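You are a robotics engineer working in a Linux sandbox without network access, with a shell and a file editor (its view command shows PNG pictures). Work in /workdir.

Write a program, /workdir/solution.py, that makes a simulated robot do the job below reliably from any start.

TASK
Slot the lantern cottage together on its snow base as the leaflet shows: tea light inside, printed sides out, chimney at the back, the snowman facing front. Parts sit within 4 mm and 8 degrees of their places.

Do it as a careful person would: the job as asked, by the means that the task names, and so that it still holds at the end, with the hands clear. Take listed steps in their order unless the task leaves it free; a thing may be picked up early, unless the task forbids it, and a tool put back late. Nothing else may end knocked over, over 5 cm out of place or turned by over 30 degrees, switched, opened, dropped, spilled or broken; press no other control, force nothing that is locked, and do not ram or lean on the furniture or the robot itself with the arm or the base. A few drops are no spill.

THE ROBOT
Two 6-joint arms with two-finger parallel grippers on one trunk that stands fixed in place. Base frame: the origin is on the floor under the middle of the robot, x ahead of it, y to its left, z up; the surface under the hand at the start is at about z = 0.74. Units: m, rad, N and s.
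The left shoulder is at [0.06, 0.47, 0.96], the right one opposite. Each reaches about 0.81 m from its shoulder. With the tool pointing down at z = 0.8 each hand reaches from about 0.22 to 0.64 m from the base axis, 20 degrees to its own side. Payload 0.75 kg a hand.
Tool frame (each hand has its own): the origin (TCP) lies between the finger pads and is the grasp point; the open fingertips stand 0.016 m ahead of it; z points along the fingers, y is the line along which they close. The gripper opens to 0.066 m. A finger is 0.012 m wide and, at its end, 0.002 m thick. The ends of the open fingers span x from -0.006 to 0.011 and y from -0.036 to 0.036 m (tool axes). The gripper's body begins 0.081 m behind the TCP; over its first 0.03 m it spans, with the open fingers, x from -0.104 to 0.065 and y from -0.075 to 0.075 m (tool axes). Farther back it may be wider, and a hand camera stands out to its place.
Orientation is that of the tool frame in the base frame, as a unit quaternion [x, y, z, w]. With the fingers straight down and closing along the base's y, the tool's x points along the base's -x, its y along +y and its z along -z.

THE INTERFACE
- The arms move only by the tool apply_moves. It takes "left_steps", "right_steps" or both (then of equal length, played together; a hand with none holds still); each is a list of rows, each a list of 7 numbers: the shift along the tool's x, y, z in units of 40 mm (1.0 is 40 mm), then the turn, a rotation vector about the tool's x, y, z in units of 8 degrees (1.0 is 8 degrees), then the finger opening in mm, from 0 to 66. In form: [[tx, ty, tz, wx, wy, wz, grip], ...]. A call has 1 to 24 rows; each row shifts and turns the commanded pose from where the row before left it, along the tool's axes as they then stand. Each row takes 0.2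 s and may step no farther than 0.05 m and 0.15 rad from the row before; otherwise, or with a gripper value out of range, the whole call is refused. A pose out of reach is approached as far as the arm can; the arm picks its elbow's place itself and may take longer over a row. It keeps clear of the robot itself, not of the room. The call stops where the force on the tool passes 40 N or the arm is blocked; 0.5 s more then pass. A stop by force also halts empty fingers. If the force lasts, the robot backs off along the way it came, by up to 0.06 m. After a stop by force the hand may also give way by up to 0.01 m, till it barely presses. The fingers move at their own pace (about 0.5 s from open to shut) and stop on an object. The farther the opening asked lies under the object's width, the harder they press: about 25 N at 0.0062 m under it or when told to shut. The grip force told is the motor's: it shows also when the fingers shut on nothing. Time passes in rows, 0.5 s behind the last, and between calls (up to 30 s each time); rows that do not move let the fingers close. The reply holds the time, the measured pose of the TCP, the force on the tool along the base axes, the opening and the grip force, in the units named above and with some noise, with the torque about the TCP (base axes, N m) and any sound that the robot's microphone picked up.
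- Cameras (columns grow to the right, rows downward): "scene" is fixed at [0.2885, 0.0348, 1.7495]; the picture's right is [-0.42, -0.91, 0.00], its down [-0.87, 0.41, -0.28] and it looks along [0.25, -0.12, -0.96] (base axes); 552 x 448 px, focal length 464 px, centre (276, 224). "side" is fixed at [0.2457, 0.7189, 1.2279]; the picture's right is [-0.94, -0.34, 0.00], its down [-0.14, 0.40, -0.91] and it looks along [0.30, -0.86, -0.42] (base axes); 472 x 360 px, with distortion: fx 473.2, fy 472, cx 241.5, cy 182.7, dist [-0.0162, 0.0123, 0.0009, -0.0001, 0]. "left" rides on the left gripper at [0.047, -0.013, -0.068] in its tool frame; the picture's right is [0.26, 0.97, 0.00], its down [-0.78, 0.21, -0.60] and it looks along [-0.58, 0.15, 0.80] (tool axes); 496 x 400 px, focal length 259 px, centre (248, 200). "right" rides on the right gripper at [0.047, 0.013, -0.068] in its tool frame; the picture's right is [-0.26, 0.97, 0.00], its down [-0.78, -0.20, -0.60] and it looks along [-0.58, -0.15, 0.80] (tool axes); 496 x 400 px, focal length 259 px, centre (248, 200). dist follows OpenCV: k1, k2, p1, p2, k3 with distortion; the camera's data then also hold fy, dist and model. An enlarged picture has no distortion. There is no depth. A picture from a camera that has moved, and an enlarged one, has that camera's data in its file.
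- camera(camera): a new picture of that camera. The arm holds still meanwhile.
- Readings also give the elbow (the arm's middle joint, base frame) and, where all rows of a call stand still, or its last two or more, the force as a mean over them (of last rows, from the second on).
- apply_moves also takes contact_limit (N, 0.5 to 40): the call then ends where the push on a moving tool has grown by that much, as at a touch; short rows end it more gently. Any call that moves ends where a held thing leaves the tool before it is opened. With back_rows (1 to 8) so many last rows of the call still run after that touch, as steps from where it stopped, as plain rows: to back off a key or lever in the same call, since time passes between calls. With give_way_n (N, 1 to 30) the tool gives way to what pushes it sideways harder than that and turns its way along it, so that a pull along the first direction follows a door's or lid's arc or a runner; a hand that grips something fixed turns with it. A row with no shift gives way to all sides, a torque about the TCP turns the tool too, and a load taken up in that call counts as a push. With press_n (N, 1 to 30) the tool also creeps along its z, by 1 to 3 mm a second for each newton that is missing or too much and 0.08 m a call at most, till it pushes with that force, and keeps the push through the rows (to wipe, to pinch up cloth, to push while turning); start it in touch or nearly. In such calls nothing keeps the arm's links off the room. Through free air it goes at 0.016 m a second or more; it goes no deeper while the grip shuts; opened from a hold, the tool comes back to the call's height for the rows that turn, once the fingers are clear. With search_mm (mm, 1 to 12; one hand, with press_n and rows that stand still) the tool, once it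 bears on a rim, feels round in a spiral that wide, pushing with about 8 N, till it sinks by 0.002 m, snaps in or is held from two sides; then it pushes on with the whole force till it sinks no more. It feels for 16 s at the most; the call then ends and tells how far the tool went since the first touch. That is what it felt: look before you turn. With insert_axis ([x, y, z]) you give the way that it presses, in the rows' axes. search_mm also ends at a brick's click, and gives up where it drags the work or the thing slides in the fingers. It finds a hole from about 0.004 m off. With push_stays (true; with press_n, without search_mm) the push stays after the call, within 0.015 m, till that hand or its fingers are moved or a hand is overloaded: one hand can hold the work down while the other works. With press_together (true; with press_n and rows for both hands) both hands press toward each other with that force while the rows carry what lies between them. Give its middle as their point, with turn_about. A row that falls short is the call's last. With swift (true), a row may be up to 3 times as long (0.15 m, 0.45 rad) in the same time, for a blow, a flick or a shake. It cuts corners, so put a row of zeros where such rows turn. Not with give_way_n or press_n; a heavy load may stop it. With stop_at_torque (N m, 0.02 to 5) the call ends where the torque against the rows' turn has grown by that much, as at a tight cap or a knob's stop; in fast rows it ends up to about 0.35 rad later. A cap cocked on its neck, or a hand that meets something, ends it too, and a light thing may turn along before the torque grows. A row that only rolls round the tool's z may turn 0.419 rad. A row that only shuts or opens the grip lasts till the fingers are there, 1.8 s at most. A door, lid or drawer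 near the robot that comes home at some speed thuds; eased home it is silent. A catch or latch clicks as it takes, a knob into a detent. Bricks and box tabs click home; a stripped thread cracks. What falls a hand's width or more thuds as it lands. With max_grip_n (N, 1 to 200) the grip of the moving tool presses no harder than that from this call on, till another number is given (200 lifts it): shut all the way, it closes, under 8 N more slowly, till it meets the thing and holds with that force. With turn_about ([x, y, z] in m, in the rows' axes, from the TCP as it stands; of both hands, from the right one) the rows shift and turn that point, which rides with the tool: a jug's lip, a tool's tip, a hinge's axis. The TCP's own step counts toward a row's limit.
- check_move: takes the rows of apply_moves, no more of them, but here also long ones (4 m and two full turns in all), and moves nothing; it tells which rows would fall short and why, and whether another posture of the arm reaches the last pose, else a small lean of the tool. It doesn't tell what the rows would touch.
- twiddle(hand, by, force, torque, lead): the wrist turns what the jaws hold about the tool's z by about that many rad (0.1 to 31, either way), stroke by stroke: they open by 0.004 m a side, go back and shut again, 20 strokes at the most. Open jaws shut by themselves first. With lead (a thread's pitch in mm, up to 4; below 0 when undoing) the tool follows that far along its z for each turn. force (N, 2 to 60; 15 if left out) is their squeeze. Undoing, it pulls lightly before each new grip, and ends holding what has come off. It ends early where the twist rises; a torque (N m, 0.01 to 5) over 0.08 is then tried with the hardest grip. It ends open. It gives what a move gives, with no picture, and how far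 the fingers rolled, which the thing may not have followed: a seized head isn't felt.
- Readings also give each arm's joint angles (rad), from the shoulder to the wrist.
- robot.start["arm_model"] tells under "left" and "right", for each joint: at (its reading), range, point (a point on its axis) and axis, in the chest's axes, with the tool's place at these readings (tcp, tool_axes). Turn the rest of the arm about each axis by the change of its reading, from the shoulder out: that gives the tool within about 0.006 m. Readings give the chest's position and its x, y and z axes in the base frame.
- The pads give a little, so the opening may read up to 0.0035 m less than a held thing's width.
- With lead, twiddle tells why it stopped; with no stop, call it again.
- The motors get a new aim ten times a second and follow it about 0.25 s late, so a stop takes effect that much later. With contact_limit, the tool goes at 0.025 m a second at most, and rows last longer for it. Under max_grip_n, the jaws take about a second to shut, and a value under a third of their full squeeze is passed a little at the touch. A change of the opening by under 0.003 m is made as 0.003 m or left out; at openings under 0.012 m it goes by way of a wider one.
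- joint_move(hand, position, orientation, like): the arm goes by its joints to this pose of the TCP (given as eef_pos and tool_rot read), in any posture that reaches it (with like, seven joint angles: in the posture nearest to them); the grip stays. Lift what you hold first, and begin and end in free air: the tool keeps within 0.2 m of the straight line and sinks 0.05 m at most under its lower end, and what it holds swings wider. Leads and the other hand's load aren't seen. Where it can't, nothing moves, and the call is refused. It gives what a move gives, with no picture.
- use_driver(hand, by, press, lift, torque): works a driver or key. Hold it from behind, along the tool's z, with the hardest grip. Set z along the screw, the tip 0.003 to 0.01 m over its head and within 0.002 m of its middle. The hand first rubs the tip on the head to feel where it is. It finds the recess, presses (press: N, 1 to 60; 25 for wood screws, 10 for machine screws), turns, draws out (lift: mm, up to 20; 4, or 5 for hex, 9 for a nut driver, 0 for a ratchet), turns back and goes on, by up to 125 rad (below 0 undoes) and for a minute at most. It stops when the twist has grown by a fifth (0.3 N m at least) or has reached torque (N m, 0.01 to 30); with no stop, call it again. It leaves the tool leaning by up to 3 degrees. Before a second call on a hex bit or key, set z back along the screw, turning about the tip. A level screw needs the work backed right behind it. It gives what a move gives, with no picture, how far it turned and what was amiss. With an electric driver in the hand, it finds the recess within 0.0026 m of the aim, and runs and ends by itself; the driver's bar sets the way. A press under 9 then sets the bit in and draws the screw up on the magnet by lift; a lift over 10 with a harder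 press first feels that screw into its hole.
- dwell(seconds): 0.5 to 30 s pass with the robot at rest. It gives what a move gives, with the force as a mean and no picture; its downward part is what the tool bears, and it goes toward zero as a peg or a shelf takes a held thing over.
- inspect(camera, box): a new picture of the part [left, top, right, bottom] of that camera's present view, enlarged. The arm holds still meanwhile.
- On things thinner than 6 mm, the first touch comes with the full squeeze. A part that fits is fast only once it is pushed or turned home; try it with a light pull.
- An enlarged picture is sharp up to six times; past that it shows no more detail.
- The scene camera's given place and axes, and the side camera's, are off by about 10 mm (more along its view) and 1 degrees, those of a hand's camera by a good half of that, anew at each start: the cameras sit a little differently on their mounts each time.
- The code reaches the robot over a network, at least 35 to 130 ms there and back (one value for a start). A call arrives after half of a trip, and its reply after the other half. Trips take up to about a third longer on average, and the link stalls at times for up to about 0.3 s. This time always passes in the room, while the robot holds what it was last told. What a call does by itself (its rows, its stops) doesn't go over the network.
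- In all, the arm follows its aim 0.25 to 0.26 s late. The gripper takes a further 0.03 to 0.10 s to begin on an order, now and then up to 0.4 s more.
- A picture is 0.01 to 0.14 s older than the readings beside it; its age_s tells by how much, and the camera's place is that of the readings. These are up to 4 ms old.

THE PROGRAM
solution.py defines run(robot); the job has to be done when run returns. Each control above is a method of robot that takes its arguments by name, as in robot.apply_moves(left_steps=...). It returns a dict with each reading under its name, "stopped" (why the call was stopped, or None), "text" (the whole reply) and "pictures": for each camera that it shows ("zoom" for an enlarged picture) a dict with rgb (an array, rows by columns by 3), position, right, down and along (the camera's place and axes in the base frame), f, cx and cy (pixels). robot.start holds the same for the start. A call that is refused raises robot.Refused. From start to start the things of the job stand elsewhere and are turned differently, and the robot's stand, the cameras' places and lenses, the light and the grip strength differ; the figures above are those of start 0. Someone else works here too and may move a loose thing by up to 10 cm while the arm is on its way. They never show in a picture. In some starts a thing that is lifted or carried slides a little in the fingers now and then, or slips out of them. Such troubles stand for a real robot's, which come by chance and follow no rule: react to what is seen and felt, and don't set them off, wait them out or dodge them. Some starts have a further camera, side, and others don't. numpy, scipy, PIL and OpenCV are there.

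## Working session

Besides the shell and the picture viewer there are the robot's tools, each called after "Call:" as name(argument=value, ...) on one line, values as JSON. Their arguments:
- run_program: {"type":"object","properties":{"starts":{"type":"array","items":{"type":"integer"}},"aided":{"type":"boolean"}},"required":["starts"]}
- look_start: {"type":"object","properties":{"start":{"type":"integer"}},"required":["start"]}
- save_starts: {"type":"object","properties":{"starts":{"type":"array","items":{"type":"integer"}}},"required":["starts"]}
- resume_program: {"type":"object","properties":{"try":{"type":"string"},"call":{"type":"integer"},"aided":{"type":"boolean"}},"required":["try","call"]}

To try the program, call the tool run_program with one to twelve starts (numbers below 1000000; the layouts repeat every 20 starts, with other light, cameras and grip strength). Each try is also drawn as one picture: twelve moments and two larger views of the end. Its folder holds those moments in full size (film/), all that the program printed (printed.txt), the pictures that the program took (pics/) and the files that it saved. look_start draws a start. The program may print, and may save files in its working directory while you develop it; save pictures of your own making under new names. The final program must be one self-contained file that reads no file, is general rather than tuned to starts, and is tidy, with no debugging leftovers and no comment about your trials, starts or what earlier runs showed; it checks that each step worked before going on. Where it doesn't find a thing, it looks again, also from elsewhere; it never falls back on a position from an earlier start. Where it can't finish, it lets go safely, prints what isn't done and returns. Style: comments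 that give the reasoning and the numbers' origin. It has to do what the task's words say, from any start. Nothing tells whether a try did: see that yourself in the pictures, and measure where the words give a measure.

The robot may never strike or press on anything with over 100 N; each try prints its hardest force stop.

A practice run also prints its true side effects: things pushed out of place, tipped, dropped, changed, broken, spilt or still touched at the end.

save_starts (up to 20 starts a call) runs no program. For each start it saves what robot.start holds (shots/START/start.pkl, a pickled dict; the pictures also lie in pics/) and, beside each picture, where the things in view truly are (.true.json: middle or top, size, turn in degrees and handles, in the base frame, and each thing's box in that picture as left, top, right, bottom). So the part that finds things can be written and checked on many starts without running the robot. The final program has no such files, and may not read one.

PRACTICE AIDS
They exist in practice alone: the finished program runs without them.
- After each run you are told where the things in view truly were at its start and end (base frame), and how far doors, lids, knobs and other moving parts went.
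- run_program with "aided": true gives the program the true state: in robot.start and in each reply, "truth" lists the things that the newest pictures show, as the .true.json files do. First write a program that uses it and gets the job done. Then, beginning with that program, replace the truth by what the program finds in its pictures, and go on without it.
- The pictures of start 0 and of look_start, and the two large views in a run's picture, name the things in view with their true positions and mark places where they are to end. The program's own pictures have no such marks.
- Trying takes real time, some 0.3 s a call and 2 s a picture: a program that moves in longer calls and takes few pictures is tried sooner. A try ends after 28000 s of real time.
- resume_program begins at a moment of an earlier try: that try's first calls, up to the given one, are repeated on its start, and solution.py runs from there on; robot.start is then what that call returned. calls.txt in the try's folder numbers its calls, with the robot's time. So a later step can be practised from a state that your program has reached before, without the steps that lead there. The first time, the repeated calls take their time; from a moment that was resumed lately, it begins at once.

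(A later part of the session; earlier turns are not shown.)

```bash
cd /workdir; cat dev/p6_arm.py dev/p5_link.py
```

```text
# ---------------------------------------------------------------------------------------------
# Where the hands truly are. The readings are off by some millimetres and degrees, smoothly with
# the posture, so a Kalman filter learns an error for each joint along with the board's pose.
# ---------------------------------------------------------------------------------------------

def adjoint(pose):
    """Carries a small shift and turn from a pose's own axes into those it is given in."""
    rot, out = pose[:3, :3], np.zeros((6, 6))
    out[:3, :3] = out[3:, 3:] = rot
    out[:3, 3:] = np.cross(pose[:3, 3], rot.T).T * DEG
    return out


class Reckoner:
    """The state: the board's pose, then for each arm six joint errors and the tool's offset."""

    def __init__(self, board):
        self.board = board
        self.errors, self.offsets = [np.zeros(6), np.zeros(6)], [np.eye(4), np.eye(4)]
        self.seen_at = [None, None]
        self.cov = np.diag(np.square([15, 15, 8, 0.4, 0.4, 2] + [1, 1, 1.5, 2, 2, 2, 2, 2, 2, 1, 1, 1] * 2))

    def hand_at(self, arm, joints):
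        """The hand's pose on the board when the joints read so."""
        return inverse(self.board) @ arm.link.forward(joints + self.errors[arm.index])[0] @ self.offsets[arm.index]

    def joints_for(self, arm, pose, near):
        """What the joints must read for the hand to have this pose on the board, or None."""
        errors = self.errors[arm.index]
        joints = arm.link.solve(self.board @ pose @ inverse(self.offsets[arm.index]), near + errors)
        return None if joints is None else joints - errors

    def expect(self, arm):
        """How the hand's pose depends on the state, the state's spread here, and the pose's spread."""
        first, last = 6 + 12 * arm.index, self.seen_at[arm.index]
        cov = self.cov.copy()
        if last is not None:  # the errors change by about a hundredth of the joints' travel
            drift = min(0.008 * np.linalg.norm(arm.joints - last), 0.5) * np.array([0.3, 0.5, 0.7, 1, 1, 1])
            cov[first:first + 6, first:first + 6] += np.diag(drift ** 2)
        tool, slopes = arm.link.forward(arm.joints)
        rows = np.zeros((6, len(cov)))
        rows[:, :6] = -adjoint(inverse(arm.hand.pose))
        rows[:, first:first + 6] = np.kron(np.eye(2), tool[:3, :3].T) @ slopes
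        rows[:, first + 6:first + 12] = np.eye(6)
        return rows, cov, rows @ cov @ rows.T + np.diag(np.square([0.4, 0.4, 0.4, 0.1, 0.1, 0.1]))

    def learn(self, arm, expectation, change, spread):
        """Takes over what a fit found: a change of the hand's pose, and the spread that is left."""
        rows, cov, before = expectation
        gain = cov @ rows.T @ np.linalg.inv(before)
        step = (gain @ change).reshape(-1, 6)
        self.cov = cov - gain @ (before - spread) @ gain.T
        self.board = self.board @ to_pose(step[0])
        for k in (0, 1):
            self.errors[k] = self.errors[k] + step[1 + 2 * k]
            self.offsets[k] = self.offsets[k] @ to_pose(step[2 + 2 * k])
        self.seen_at[arm.index] = arm.joints.copy()

    def doubt_board(self, mm, degrees):
        self.cov[:6, :6] += np.diag(np.square([mm, mm, 0, 0, 0, degrees]))


# ---------------------------------------------------------------------------------------------
# Moving. Friction lets each joint rest anywhere in a band around its aim, so the aim is set
# ahead by half that band in the direction in which the joint is to go.
# ---------------------------------------------------------------------------------------------

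FRICTION = np.array([0.16, 0.75, 0.25, 0.12, 0.15, 0.2])  # half the band, degrees, from the readings
STRETCH = 592.0  # shoulder to wrist: 606 mm with a straight elbow, less a margin for the errors
WRIST = (0.0, 0.0, -200.0)  # where the last three axes meet, in the tool's frame
TRUNK_FRONT, TRUNK_TOP = 175.0, 990.0  # base frame: what check_move allows, and 15 mm more
WALL_SIDE = 578.0  # the room's wall is 600 mm to the right of where the base is found; less a margin


class Trouble(Exception):
    """Something didn't work; the step may be tried afresh."""


class Lost(Trouble):
    """A part isn't where it was believed to be."""


def read_pose(readings, side):
    rot = Rotation.from_quat(readings[side + "_tool_rot"]).as_matrix()
    return frame(rot, 1000 * np.array(readings[side + "_eef_pos"]))


def camera_pose(data):
    return squared_up(frame(np.c_[data["right"], data["down"], data["along"]], 1000 * np.array(data["position"])))


def eased(gap, pace):
    """Shares of a way, one for each row of at most pace (mm) and 7.8 degrees.

    They start and end slowly, so that the joints don't overshoot.
    """
    least = max(np.linalg.norm(gap[:3]) / pace, np.linalg.norm(gap[3:]) / 7.8)
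    middles = np.arange(max(2, np.ceil(min(1.6 * least, least + 3)))) + 0.5
    speeds = np.minimum(np.minimum(middles, middles[::-1]), 3)
    return np.r_[0, np.cumsum(speeds)] / speeds.sum()


class Arm:
    def __init__(self, rig, side):
        start = rig.robot.start
        self.rig, self.side, self.index = rig, side, ("left", "right").index(side)
        chest = squared_up(frame(np.array(start["chest axes"]).T, 1000 * np.array(start["chest position"])))
        self.link = Linkage(start["arm_model"][side], chest)
        self.aim = read_pose(start, side)  # the commanded pose, from which the next row starts
        self.sag = np.array([0, -0.5, 0, 0, 0, 0])  # the middle of the friction band; it is learnt
        self.grip = 66.0
        self.hand = Node(name=side + " hand")
        self.camera = Node(inverse(self.aim) @ camera_pose(start["pictures"][side]), self.hand)
        self.tips = [Node(parent=self.hand, shape=finger_shape(s, FINGER[:2]), sharp=False) for s in (1, -1)]
        self.roots = [Node(parent=tip, shape=finger_shape(s, FINGER[1:]), sharp=False)
                      for s, tip in zip((1, -1), self.tips)]
        self.wrist = Node(parent=self.hand, shape=wrist_shape(), sharp=False)
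        self.update(start)

    def update(self, readings):
        self.reading = read_pose(readings, self.side)
        # The joints are told to 0.1 degrees; the tool's pose, told to 0.1 mm, refines them.
        coarse = np.array(readings[self.side + "_joint angles"])[self.link.used] / DEG
        tool, slopes = self.link.forward(coarse)
        weights = np.array([0.4, 0.4, 0.4, 0.5, 0.5, 0.5])
        self.joints = coarse + np.linalg.lstsq(np.r_[slopes * weights[:, None], np.eye(6)], np.r_[
            gap_between(tool, self.reading) * weights, np.zeros(6)], rcond=None)[0]
        self.opening = 1000 * readings[self.side + "_opening"]
        self.force = np.array(readings[self.side + "_contact_force"])
        for sign, tip in zip((1, -1), self.tips):
            tip.pose = shift(y=sign * self.opening / 2)
        self.hand.pose = self.rig.reckoner.hand_at(self, self.joints)

    def barred(self, pose):
        """The wrist would meet the room's wall, or the trunk, where the robot stops short without a word."""
        x, y, z = apply(self.rig.reckoner.board @ pose, np.r_[self.wrist.shape.points(), [WRIST]]).T
        return ((x < TRUNK_FRONT) & (z < TRUNK_TOP) | (y < self.rig.home[1, 3] - WALL_SIDE)).any()

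    def posture(self, pose):
        """The joints for a pose on the board with the elbow up and the wrist unflipped, or None."""
        world = self.rig.reckoner.board @ pose
        reach = apply(world, WRIST) - self.link.shoulder
        if not 200 < np.linalg.norm(reach) < STRETCH or self.barred(pose):
            return None
        guess = np.array([heading(reach) * self.link.axes[0, 2], 25, 75, 0, 80, 0])
        guess[5] = min(range(-150, 151, 60), key=lambda roll: np.linalg.norm(
            gap_between(self.link.forward(np.r_[guess[:5], roll])[0], world)[3:]))
        joints = self.rig.reckoner.joints_for(self, pose, guess)
        if joints is None:
            return None
        joints[5] = wrap(joints[5])
        low, high = self.link.limits.T
        return joints if joints[4] > 20 and (joints > low + 5).all() and (joints < high - 5).all() else None

    def line(self, goal, pace=20, start=None):
        """The joints along a straight way to a pose on the board."""
        path = [self.joints if start is None else start]
        begin = self.rig.reckoner.hand_at(self, path[0])
        gap = gap_between(begin, goal)
        for share in eased(gap, pace)[1:]:
            path.append(self.rig.reckoner.joints_for(self, moved_by(begin, gap * share), path[-1]))
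            if path[-1] is None:
                raise Trouble(f"the {self.side} arm can't reach")
        return path

    def swing(self, start, end, pace=38):
        """The joints along an even way between two postures."""
        poses = [self.link.forward(start + (end - start) * s)[0] for s in np.linspace(0, 1, 9)]
        longest = np.max([np.abs(gap_between(a, b)) for a, b in zip(poses, poses[1:])], 0)
        return [start + (end - start) * s for s in eased(8 * longest, pace)]

    def aims_along(self, path):
        """The poses to command for a path. The first only takes up the friction."""
        ways = np.diff(path, axis=0)
        self.ways = np.sign(ways) * (np.abs(ways).sum(0) > 0.03)
        leads = self.sag + FRICTION * np.r_[self.ways[:1], self.ways]
        return [self.link.forward(joints + lead)[0] for joints, lead in zip(path, leads)]

    def rows_to(self, aims):
        """The rows that lead the commanded pose through the aims."""
        rows = []
        for aim in aims:
            gap = gap_between(self.aim, aim)
            parts = int(max(np.linalg.norm(gap[:3]) / 48, np.linalg.norm(gap[3:]) / 8.3)) + 1
            for _ in range(parts):
                after = moved_by(self.aim, gap / parts)
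                rows.append([*(to_six(inverse(self.aim) @ after) / [40, 40, 40, 8, 8, 8]).tolist(), self.grip])
                self.aim = after
        return rows

    def lag(self):
        aimed = self.link.solve(self.aim, self.joints)
        return self.sag if aimed is None else aimed - self.joints

    def learn_sag(self, path):
        """After a path through free air, the joints' lag tells where their friction bands lie."""
        lag, ways = self.lag(), self.ways[-1]
        moved = (self.joints - path[max(len(path) - 6, 0)]) * ways > 0.15
        self.sag = np.where(moved, 0.4 * self.sag + 0.6 * (lag - FRICTION * ways), self.sag)
        self.sag = np.clip(self.sag, lag - FRICTION, lag + FRICTION)

    def follow(self, path, learn=True):
        self.rig.together({self: path}, learn)

    def aim_at(self, postures):
        """Commands these joint angles as they are, a row for each."""
        self.rig.play({self: self.rows_to([self.link.forward(joints)[0] for joints in postures])})

        self.grip = float(opening)
        self.rig.play({self: self.rows_to([self.aim] * 2)})

    def nudged(self, joints, point, place):
        """The joints that bring a point of the hand to a place nearby, with three joints alone.

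        Joints that stay put add no friction errors. Shoulder, elbow and forearm follow small
        steps best; where the forearm has too short a lever, the arm's first joint stands in.
        """
        joints = joints.copy()
        for _ in range(2):
            spots = [apply(self.rig.reckoner.hand_at(self, joints + step), point)
                     for step in np.r_[np.zeros((1, 6)), 0.1 * np.eye(6)]]
            slopes = (np.array(spots[1:]) - spots[0]).T / 0.1
            used = [1, 2, 3] if np.linalg.svd(slopes[:, 1:4])[1][-1] > 1.8 else [0, 1, 2]  # mm a degree
            joints[used] += np.linalg.solve(slopes[:, used], place - spots[0])
        return joints

    def settle(self, point, place, slack, tries=6):
        """Brings a point of the hand down to a place, within about slack sideways.

        A stroke lands within about 0.7 mm of the last like it, so it is repeated and trimmed by the
        mean miss. The joints take a run-up each time, or a small trim would be lost in their friction.
        """
        rest, target = self.nudged(self.joints, point, place), np.array(place, float)
        run_up = self.nudged(rest, point, target + 7 * Z_AXIS) - rest
        run_up = np.copysign(np.maximum(np.abs(run_up), [0, 0, 0.3, 0.7, 0, 0]), run_up)
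        lead = FRICTION * np.sign(run_up) * (np.abs(run_up) > 0.01)
        target[2] += 1.5  # it tends to land low, and mustn't touch yet
        for stroke in range(tries):
            end = self.nudged(rest, point, target) + self.sag
            self.aim_at([end + offset for offset in (run_up + lead, run_up + lead, 0.4 * run_up - lead, -lead)])
            miss = place - apply(self.hand.pose, point)
            if np.abs(miss[:2]).max() < slack + 0.1 * stroke and abs(miss[2]) < 1.8:
                return True
            target += np.clip(miss, -3.5, 3.5) * max(1 / (stroke + 1), 0.45)
        return False

    def sink(self, point, depth):
        """Carries on downward from the commanded pose, so that the joints keep their lag."""
        spot, lag = apply(self.hand.pose, point), self.lag()
        self.aim_at([self.nudged(self.joints, point, spot - share * depth * Z_AXIS) + lag
                     for share in np.linspace(0, 1, int(depth / 3.1) + 2)[1:]])

    def dip(self, point, depth):
        """Goes down, or up, by the shoulder alone. The other joints stay put, so a point keeps its line."""
        step, lag = np.eye(6)[1], self.lag().copy()
        rate = (apply(self.rig.reckoner.hand_at(self, self.joints + step), point) - apply(self.hand.pose, point))[2]
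        way = np.sign(-depth / rate)
        lag[1] = self.sag[1] + way * max(way * (lag[1] - self.sag[1]), FRICTION[1])
        self.aim_at([self.joints + lag - share * depth / rate * step
                     for share in np.linspace(0, 1, int(abs(depth) / 2.5) + 2)[1:]])

    def relax(self):
        """Takes the push off whatever the hand holds or touches."""
        self.aim_at([self.joints + self.sag] * 2)


class Rig:
    """The robot's calls, with the arms' state kept up to date."""

    def __init__(self, robot, board):
        self.robot, self.reckoner = robot, Reckoner(board)
        self.home = board  # where the board lay at first
        self.arms = self.left, self.right = Arm(self, "left"), Arm(self, "right")

    def note(self, reply):
        for arm in self.arms:
            arm.update(reply)
        return reply

    def together(self, paths, learn=True):
        self.play({arm: arm.rows_to(arm.aims_along(path)) for arm, path in paths.items()})
        for arm, path in paths.items():
            if np.linalg.norm((arm.link.forward(path[-1])[0] - arm.reading)[:3, 3]) > 16:  # 7 mm is usual
                raise Trouble(f"the {arm.side} hand didn't get there")
            if learn:
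                arm.learn_sag(path)

    def set_grips(self, opening):
        for arm in self.arms:
            arm.grip = float(opening)
        self.play({arm: arm.rows_to([arm.aim] * 3) for arm in self.arms})

    def play(self, rows):
        longest = max(len(own) for own in rows.values())
        steps = {arm.side + "_steps": own + [[0.0] * 6 + [arm.grip]] * (longest - len(own)) for arm, own in rows.items()}
        calls = -(-longest // 24)
        for chunk in np.array_split(np.arange(longest), calls):
            try:
                stopped = self.note(self.robot.apply_moves(**{key: own[chunk[0]:chunk[-1] + 1]
                                                              for key, own in steps.items()}))["stopped"]
            except self.robot.Refused as refusal:
                stopped = f"refused: {refusal}"
            if stopped:
                for arm in rows:
                    arm.aim = arm.reading
                raise Trouble(f"the move was stopped: {stopped}")


# ---------------------------------------------------------------------------------------------
# An arm's kinematics, from the robot's own model. Joint angles are in degrees.
# ---------------------------------------------------------------------------------------------

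def gap_between(start, end):
    """The shift and the turn from one pose to another, in the axes that both are given in."""
    return np.r_[end[:3, 3] - start[:3, 3], to_six(end @ inverse(start))[3:]]


def moved_by(pose, gap):
    return frame(to_pose(gap)[:3, :3] @ pose[:3, :3], pose[:3, 3] + gap[:3])


class Linkage:
    def __init__(self, model, chest):
        self.used = [i for i, axis in enumerate(model["axis"]) if any(axis)]
        self.zero = np.array(model["at"])[self.used] / DEG
        self.limits = np.array(model["range"])[self.used] / DEG
        self.points = apply(chest, 1000 * np.array(model["point"])[self.used])
        self.axes = np.array([unit(model["axis"][i]) for i in self.used]) @ chest[:3, :3].T
        self.tool = squared_up(chest @ frame(np.array(model["tool_axes"]).T, 1000 * np.array(model["tcp"])))
        self.shoulder = self.points[1]

    def forward(self, joints):
        """The tool's pose, and how it shifts and turns for a degree of each joint."""
        turns = Rotation.from_rotvec(self.axes * (joints - self.zero)[:, None] * DEG).as_matrix()
        chain, axes, points = np.eye(4), [], []
        for axis, point, rot in zip(self.axes, self.points, turns):
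            axes.append(chain[:3, :3] @ axis)
            points.append(apply(chain, point))
            chain = chain @ frame(rot, point - rot @ point)
        tool = chain @ self.tool
        return tool, np.c_[np.cross(axes, tool[:3, 3] - np.array(points)) * DEG, axes].T

    def solve(self, pose, joints):
        """The joint angles near the given ones that reach the pose, or None."""
        for _ in range(40):
            tool, slopes = self.forward(joints)
            gap = gap_between(tool, pose)
            if np.abs(gap).max() < 0.005:
                return joints
            step = np.linalg.solve(slopes.T @ slopes + 1e-3 * np.eye(6), slopes.T @ gap)
            joints = joints + step * min(1, 20 / np.abs(step).max())
        return None
```

```bash
cd /workdir; cat dev/p1_geom.py dev/p2_shape.py dev/p3_model.py
```

```text
import itertools

import cv2
import numpy as np
from scipy.spatial import cKDTree
from scipy.spatial.transform import Rotation

# ---------------------------------------------------------------------------------------------
# Poses. Lengths are in mm throughout; metres appear only where the robot is read.
# ---------------------------------------------------------------------------------------------

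X_AXIS, Y_AXIS, Z_AXIS = np.eye(3)
DEG = np.pi / 180


def unit(v):
    v = np.asarray(v, float)
    return v / np.linalg.norm(v)


def frame(rot=np.eye(3), at=(0, 0, 0)):
    pose = np.eye(4)
    pose[:3, :3], pose[:3, 3] = rot, at
    return pose


def shift(x=0.0, y=0.0, z=0.0):
    return frame(at=(x, y, z))


def turn(axis, degrees):
    return frame(Rotation.from_rotvec(unit(axis) * degrees * DEG).as_matrix())


def inverse(pose):
    return frame(pose[:3, :3].T, -pose[:3, :3].T @ pose[:3, 3])


def apply(pose, points):
    return np.asarray(points, float) @ pose[:3, :3].T + pose[:3, 3]


def to_pose(six):
    """A pose from a shift (mm) and a rotation vector (degrees)."""
    return frame(Rotation.from_rotvec(np.asarray(six[3:], float) * DEG).as_matrix(), six[:3])


def to_six(pose):
    return np.r_[pose[:3, 3], Rotation.from_matrix(pose[:3, :3]).as_rotvec() / DEG]


def squared_up(pose):
    """The nearest pose whose axes are exactly at right angles; readings come rounded."""
    u, _, vt = np.linalg.svd(pose[:3, :3])
    return frame(u @ vt, pose[:3, 3])


def heading(v):
    return np.arctan2(v[1], v[0]) / DEG


def wrap(degrees, period=360):
    return (degrees + period / 2) % period - period / 2


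# ---------------------------------------------------------------------------------------------
# Solids made of flat coloured faces.
# ---------------------------------------------------------------------------------------------

class Shape:
    """Faces are loops that run anticlockwise as seen from outside; further loops are holes."""

    def __init__(self):
        self.loops, self.colours, self.normals, self.offsets = [], [], [], []
        self._edges = self._points = None

    def face(self, loop, colour, holes=()):
        loop = np.asarray(loop, float)
        normal = np.cross(loop, np.roll(loop, -1, 0)).sum(0)
        if np.linalg.norm(normal) > 1e-6:
            self.loops.append([loop] + [np.asarray(h, float) for h in holes])
            self.colours.append(colour)
            self.normals.append(unit(normal))
            self.offsets.append(unit(normal) @ loop.mean(0))
        return self

    def band(self, low, high, colour):
        """The faces between two loops with equally many corners."""
        for i in range(len(low)):
            self.face([low[i - 1], low[i], high[i], high[i - 1]], colour)
        return self

    def prism(self, low, high, colour, top=None, bottom=None, holes=()):
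        self.band(low, high, colour).face(high, top or colour, holes)
        return self.face(low[::-1], bottom or colour)

    def add(self, other, pose=np.eye(4)):
        for loops, colour in zip(other.loops, other.colours):
            self.face(apply(pose, loops[0]), colour, [apply(pose, h) for h in loops[1:]])
        return self

    def edges(self):
        """Every edge once, as an array of end point pairs."""
        if self._edges is None:
            found = {}
            for loop in (loop for loops in self.loops for loop in loops):
                for a, b in zip(loop, np.roll(loop, 1, 0)):
                    found[tuple(sorted([tuple(a.round(2)), tuple(b.round(2))]))] = (a, b)
            self._edges = np.array(list(found.values()))
        return self._edges

    def points(self, pitch=6):
        """Points all over the surface, to measure distances with."""
        if self._points is None:
            found = []
            for loop in (loops[0] for loops in self.loops):
                middle = loop.mean(0)
                for a, b in zip(loop - middle, np.roll(loop, 1, 0) - middle):
                    along, out = (np.linspace(0, 1, int(d / pitch) + 2) for d in np.linalg.norm([b - a, a], axis=1))
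                    found.append((middle + out[:, None, None] * (a + along[:, None] * (b - a))).reshape(-1, 3))
            found = np.concatenate(found)
            self._points = found[np.unique(np.rint(found / (0.7 * pitch)), axis=0, return_index=True)[1]]
        return self._points


def rect(dx, dy, z, x=0.0, y=0.0):
    return np.array([[x + i * dx / 2, y + j * dy / 2, z] for i, j in ((-1, -1), (1, -1), (1, 1), (-1, 1))])


def circle(radius, z, x=0.0, y=0.0, corners=24):
    a = np.arange(corners) * 2 * np.pi / corners
    return np.c_[x + radius * np.cos(a), y + radius * np.sin(a), np.full(corners, z)]


def block(dx, dy, z0, z1, colour, x=0.0, y=0.0, **more):
    return Shape().prism(rect(dx, dy, z0, x, y), rect(dx, dy, z1, x, y), colour, **more)


def sink_slot(shape, dx, dy, top, floor, rim, inside, x=0.0, y=0.0):
    """Adds the faces of a slot with a 1 mm chamfer and returns its mouth."""
    mouth, throat, foot = rect(dx + 2, dy + 2, top, x, y), rect(dx, dy, top - 1, x, y), rect(dx, dy, floor, x, y)
    shape.band(mouth, throat, rim).band(throat, foot, inside).face(foot, inside)
    return mouth


# ---------------------------------------------------------------------------------------------
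# The kit. Sizes and colours are measured from close pictures, places follow the leaflet's plan.
# The board's frame has its origin on the board's top under the middle of the snow base; x runs
# to the back and y to the left. Where the board and the loose things lie is found by looking.
# ---------------------------------------------------------------------------------------------

WHITE, BLUE, GOLD, TAN = (210, 210, 212), (81, 104, 135), (210, 162, 68), (166, 142, 110)
WOOD, DARK, BLACK, SHADE = (175, 145, 108), (100, 100, 102), (55, 54, 53), (85, 67, 48)
RED, GREEN, TEAL, BROWN = (165, 45, 56), (39, 82, 56), (70, 150, 145), (148, 104, 65)
CREAM, FLAME, STAR, CLAY = (221, 221, 214), (255, 195, 90), (235, 188, 70), (170, 115, 92)
BRICK, HARDBOARD, GREY, PALE = (146, 80, 59), (150, 115, 80), (150, 158, 178), (235, 232, 232)

TABLE_Z, RACK_TOP, RACK_DEPTH, BASE_TOP = -10.0, 13.0, 10.0, 14.5
BOARD_LOW, BOARD_HIGH = np.array([-160.0, -340.0]), np.array([120.0, 340.0])
TAB, SLOT_WIDTH, SLOT_PLAY = 9.0, 3.6, 0.7  # a tab's height; a slot's width and its extra length
RING_X, SOCKET_X, SOCKET_TOP, PEG = 25.0, 24.0, 60.0, 9.5
CHIMNEY_RACK = (-125.0, -70.0)

# For each plate: its rack (x, y) and the width of what stands in the rack's slot.
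RACKS = {"door gable": (80, 180, 56), "back gable": (80, 285, 44), "right wall": (0, 190, 36),
         "left wall": (0, 285, 36), "tall fir foot": (80, -185, 20), "short fir foot": (0, -185, 20),
         "tall fir top": (80, -280, 54), "short fir top": (0, -280, 46), "snowman": (-90, -280, 16),
         "fence": (-90, -190, 40)}

# The base's slots (x, y) and the turn that brings the print, which faces front in the rack, outside.
SLOTS = {"door gable": (-6.5, 0, 0), "back gable": (56.5, 0, 180), "right wall": (25, -40.5, 90),
         "left wall": (25, 40.5, -90), "tall fir foot": (25, 88, 0), "short fir foot": (15, -88, 0),
         "snowman": (-52, -55, 0), "fence": (-55, 60, 0)}

# Half of each plate's outline (y, z) from its shoulder up. A fir's foot has its slit at the top,
# and its top has it at the bottom.
GABLE, WALL = [(42, 0), (42, 61), (0, 96)], [(29, 0), (29, 60)]
OUTLINES = {
    "door gable": GABLE, "back gable": GABLE, "right wall": WALL, "left wall": WALL,
    "tall fir foot": [(27, 0), (27, 9.5), (17.3, 31), (21.6, 31), (11.4, 55), (2.8, 55), (1.8, 54), (1.8, 28)],
    "short fir foot": [(23, 0), (23, 7), (14.5, 24.4), (18.4, 24.4), (9.8, 43), (2.8, 43), (1.8, 42), (1.8, 21.6)],
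    "tall fir top": [(1.8, 29.5), (1.8, 1), (2.8, 0), (27, 0), (27, 10.3), (17.3, 32), (21.6, 32), (10.8, 57.4),
                     (14.6, 57.4), (3.2, 78.8)],
    "short fir top": [(1.8, 23.5), (1.8, 1), (2.8, 0), (23, 0), (23, 8.7), (14.9, 25.4), (18.4, 25.4), (9.4, 45.4),
                      (12.6, 45.4), (3.2, 58.8)],
    "snowman": [(11.2, 0), (11.2, 1), (13.9, 4.8), (15.1, 10.9), (13.8, 17.2), (7.8, 24.2), (10.1, 30.9),
                (9.4, 35.3), (7.6, 37.5), (7.6, 49)],
    "fence": [(32, 0), (32, 27), (28, 31), (24, 27), (24, 22), (18, 22), (18, 27), (14, 31), (10, 27), (10, 22),
              (4, 22), (4, 27), (0, 31)]}
STAR_OUTLINE = [(9.1, 0), (6.5, 7.1), (10.1, 12.2), (3.8, 13.1), (0, 18.2)]


def slab(half, x0, x1, rim, front=None, back=None):
    """A mirrored outline (y, z), drawn out along x."""
    outline = np.array(list(half) + [(-y, z) for y, z in half[::-1] if y], float)
    low, high = (np.c_[np.full(len(outline), x), outline] for x in (x0, x1))
    return Shape().prism(low, high, rim, top=back, bottom=front)


def plate_shape(name):
    """A 3 mm plate. Its origin is the middle of its shoulder, and its print faces -x."""
    outline, tab = OUTLINES[name], RACKS[name][2] / 2
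    colour = GREEN if "tall" in name else TEAL if "short" in name else {"snowman": PALE, "fence": BROWN}.get(name, RED)
    if name in SLOTS:
        return slab([(tab, -TAB), (tab, 0)] + outline, -1.5, 1.5, colour, back=colour if "fir" in name else TAN)
    star = slab(STAR_OUTLINE, -1.5, 1.5, colour, STAR, STAR)
    return slab(outline, -1.5, 1.5, colour).add(star, shift(z=outline[-1][1]))


def holder(size, hole, z0, z1, floor, colour, x, y):
    """A block with a chamfered hole."""
    shape = Shape()
    mouth = sink_slot(shape, *hole, z1, floor, colour, SHADE, x, y)
    return shape.prism(rect(*size, z0, x, y), rect(*size, z1, x, y), colour, holes=[mouth])


def board_shape():
    shape = block(*(BOARD_HIGH - BOARD_LOW), TABLE_Z, 0, HARDBOARD, *(BOARD_HIGH + BOARD_LOW) / 2, top=BLUE)
    for i, j in ((-1, -1), (-1, 1), (1, -1), (1, 1)):  # the corner blocks that hold the base
        shape.add(block(4.2, 22.4, 0, 8.2, TAN, i * 78.1, j * 116))
        shape.add(block(18.2, 4.2, 0, 8.2, TAN, i * 66.9, j * 125.1))
    for x, y, width in RACKS.values():
        shape.add(holder((15.6, width + 13.7), (SLOT_WIDTH, width + SLOT_PLAY), 0, RACK_TOP, 3, TAN, x, y))
    return shape.add(holder((19.8, 19.8), (11.8, 11.8), 0, RACK_TOP, 3, TAN, *CHIMNEY_RACK))


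def base_shape():
    shape, mouths = Shape(), []
    for name, (x, y, yaw) in SLOTS.items():
        size = (SLOT_WIDTH, RACKS[name][2] + SLOT_PLAY)[::-1 if yaw % 180 else 1]
        mouths.append(sink_slot(shape, *size, BASE_TOP, BASE_TOP - 10, (200, 200, 203), DARK, x, y))
    return shape.prism(rect(150, 244, 0), rect(150, 244, BASE_TOP), GREY, top=WHITE, holes=mouths)


def ring_shape():
    shape = Shape().face(circle(19, BASE_TOP + 0.1, RING_X), DARK)  # it lies in the tea light's shadow
    ring = [circle(r, BASE_TOP + z, RING_X) for r, z in ((22.4, 0), (22.4, 4), (19.5, 4), (19, 3.5), (19, 0))]
    for outer, inner in zip(ring, ring[1:]):
        shape.band(outer, inner, GOLD)
    return shape


def roof_shape():
    """Its origin lies midway between the eaves, and its ridge runs along x, to the chimney's socket."""
    shape = slab([(0, 41.9), (50, 0), (50, 4.2), (0, 45.8)], -40, 40, WHITE)
    shape.add(block(49, 3, 43, 59.7, GOLD, -11.5))
    return shape.add(holder((19.8, 19.8), (11.8, 11.8), 34, SOCKET_TOP, SOCKET_TOP - 11, CLAY, SOCKET_X, 0))


def tea_light_shape():
    shape = Shape().prism(circle(18, 0), circle(18, 17), np.multiply(CREAM, 1.6), top=CREAM)  # its side glows
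    flame = [circle(r, z, corners=8) for r, z in ((2.3, 17), (4.3, 22), (3.2, 27), (0.4, 33))]
    for low, high in zip(flame, flame[1:]):
        shape.band(low, high, FLAME)
    return shape


def chimney_shape():
    """Its origin is where the peg leaves the body."""
    return block(16, 16, 0, 29 - PEG, BRICK, top=WHITE, bottom=(175, 175, 177)).add(block(11, 11, -PEG, 0, TAN))


# The gripper, in the tool's frame. A finger is given by its sections: z, the range of x, how far
# its inner face recedes on the -x side, and its thickness.
FINGERTIP = 16.0
FINGER = [(16, -5, 5, 0, 1.6), (-14, -15.8, 10.6, 3, 15.4), (-30, -21, 15, 4.5, 23), (-40, -25, 21, 5.5, 26),
          (-62, -32, 21, 7.7, 26)]


def finger_shape(sign, sections):
    loops = [np.array([[x0, sign * y, z], [x1, sign * y / 6, z], [x1, sign * t, z], [x0, sign * t, z]])[::sign]
             for z, x0, x1, y, t in sections]
    shape = Shape().face(loops[0], BLACK).face(loops[-1][::-1], BLACK)
    for high, low in zip(loops, loops[1:]):
        for i in range(4):  # its sides are twisted, so each is made of two triangles
            shape.face([low[i - 1], low[i], high[i]], BLACK).face([low[i - 1], high[i], high[i - 1]], BLACK)
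    return shape


def wrist_shape():
    """The finger rail, the housing on one side of it and the camera on the other."""
    shape = block(60, 150, -125, -81, BLACK, -5).add(block(104, 64, -140, -81, BLACK, -52))
    return shape.add(block(40, 64, -110, -56, BLACK, 45))
```

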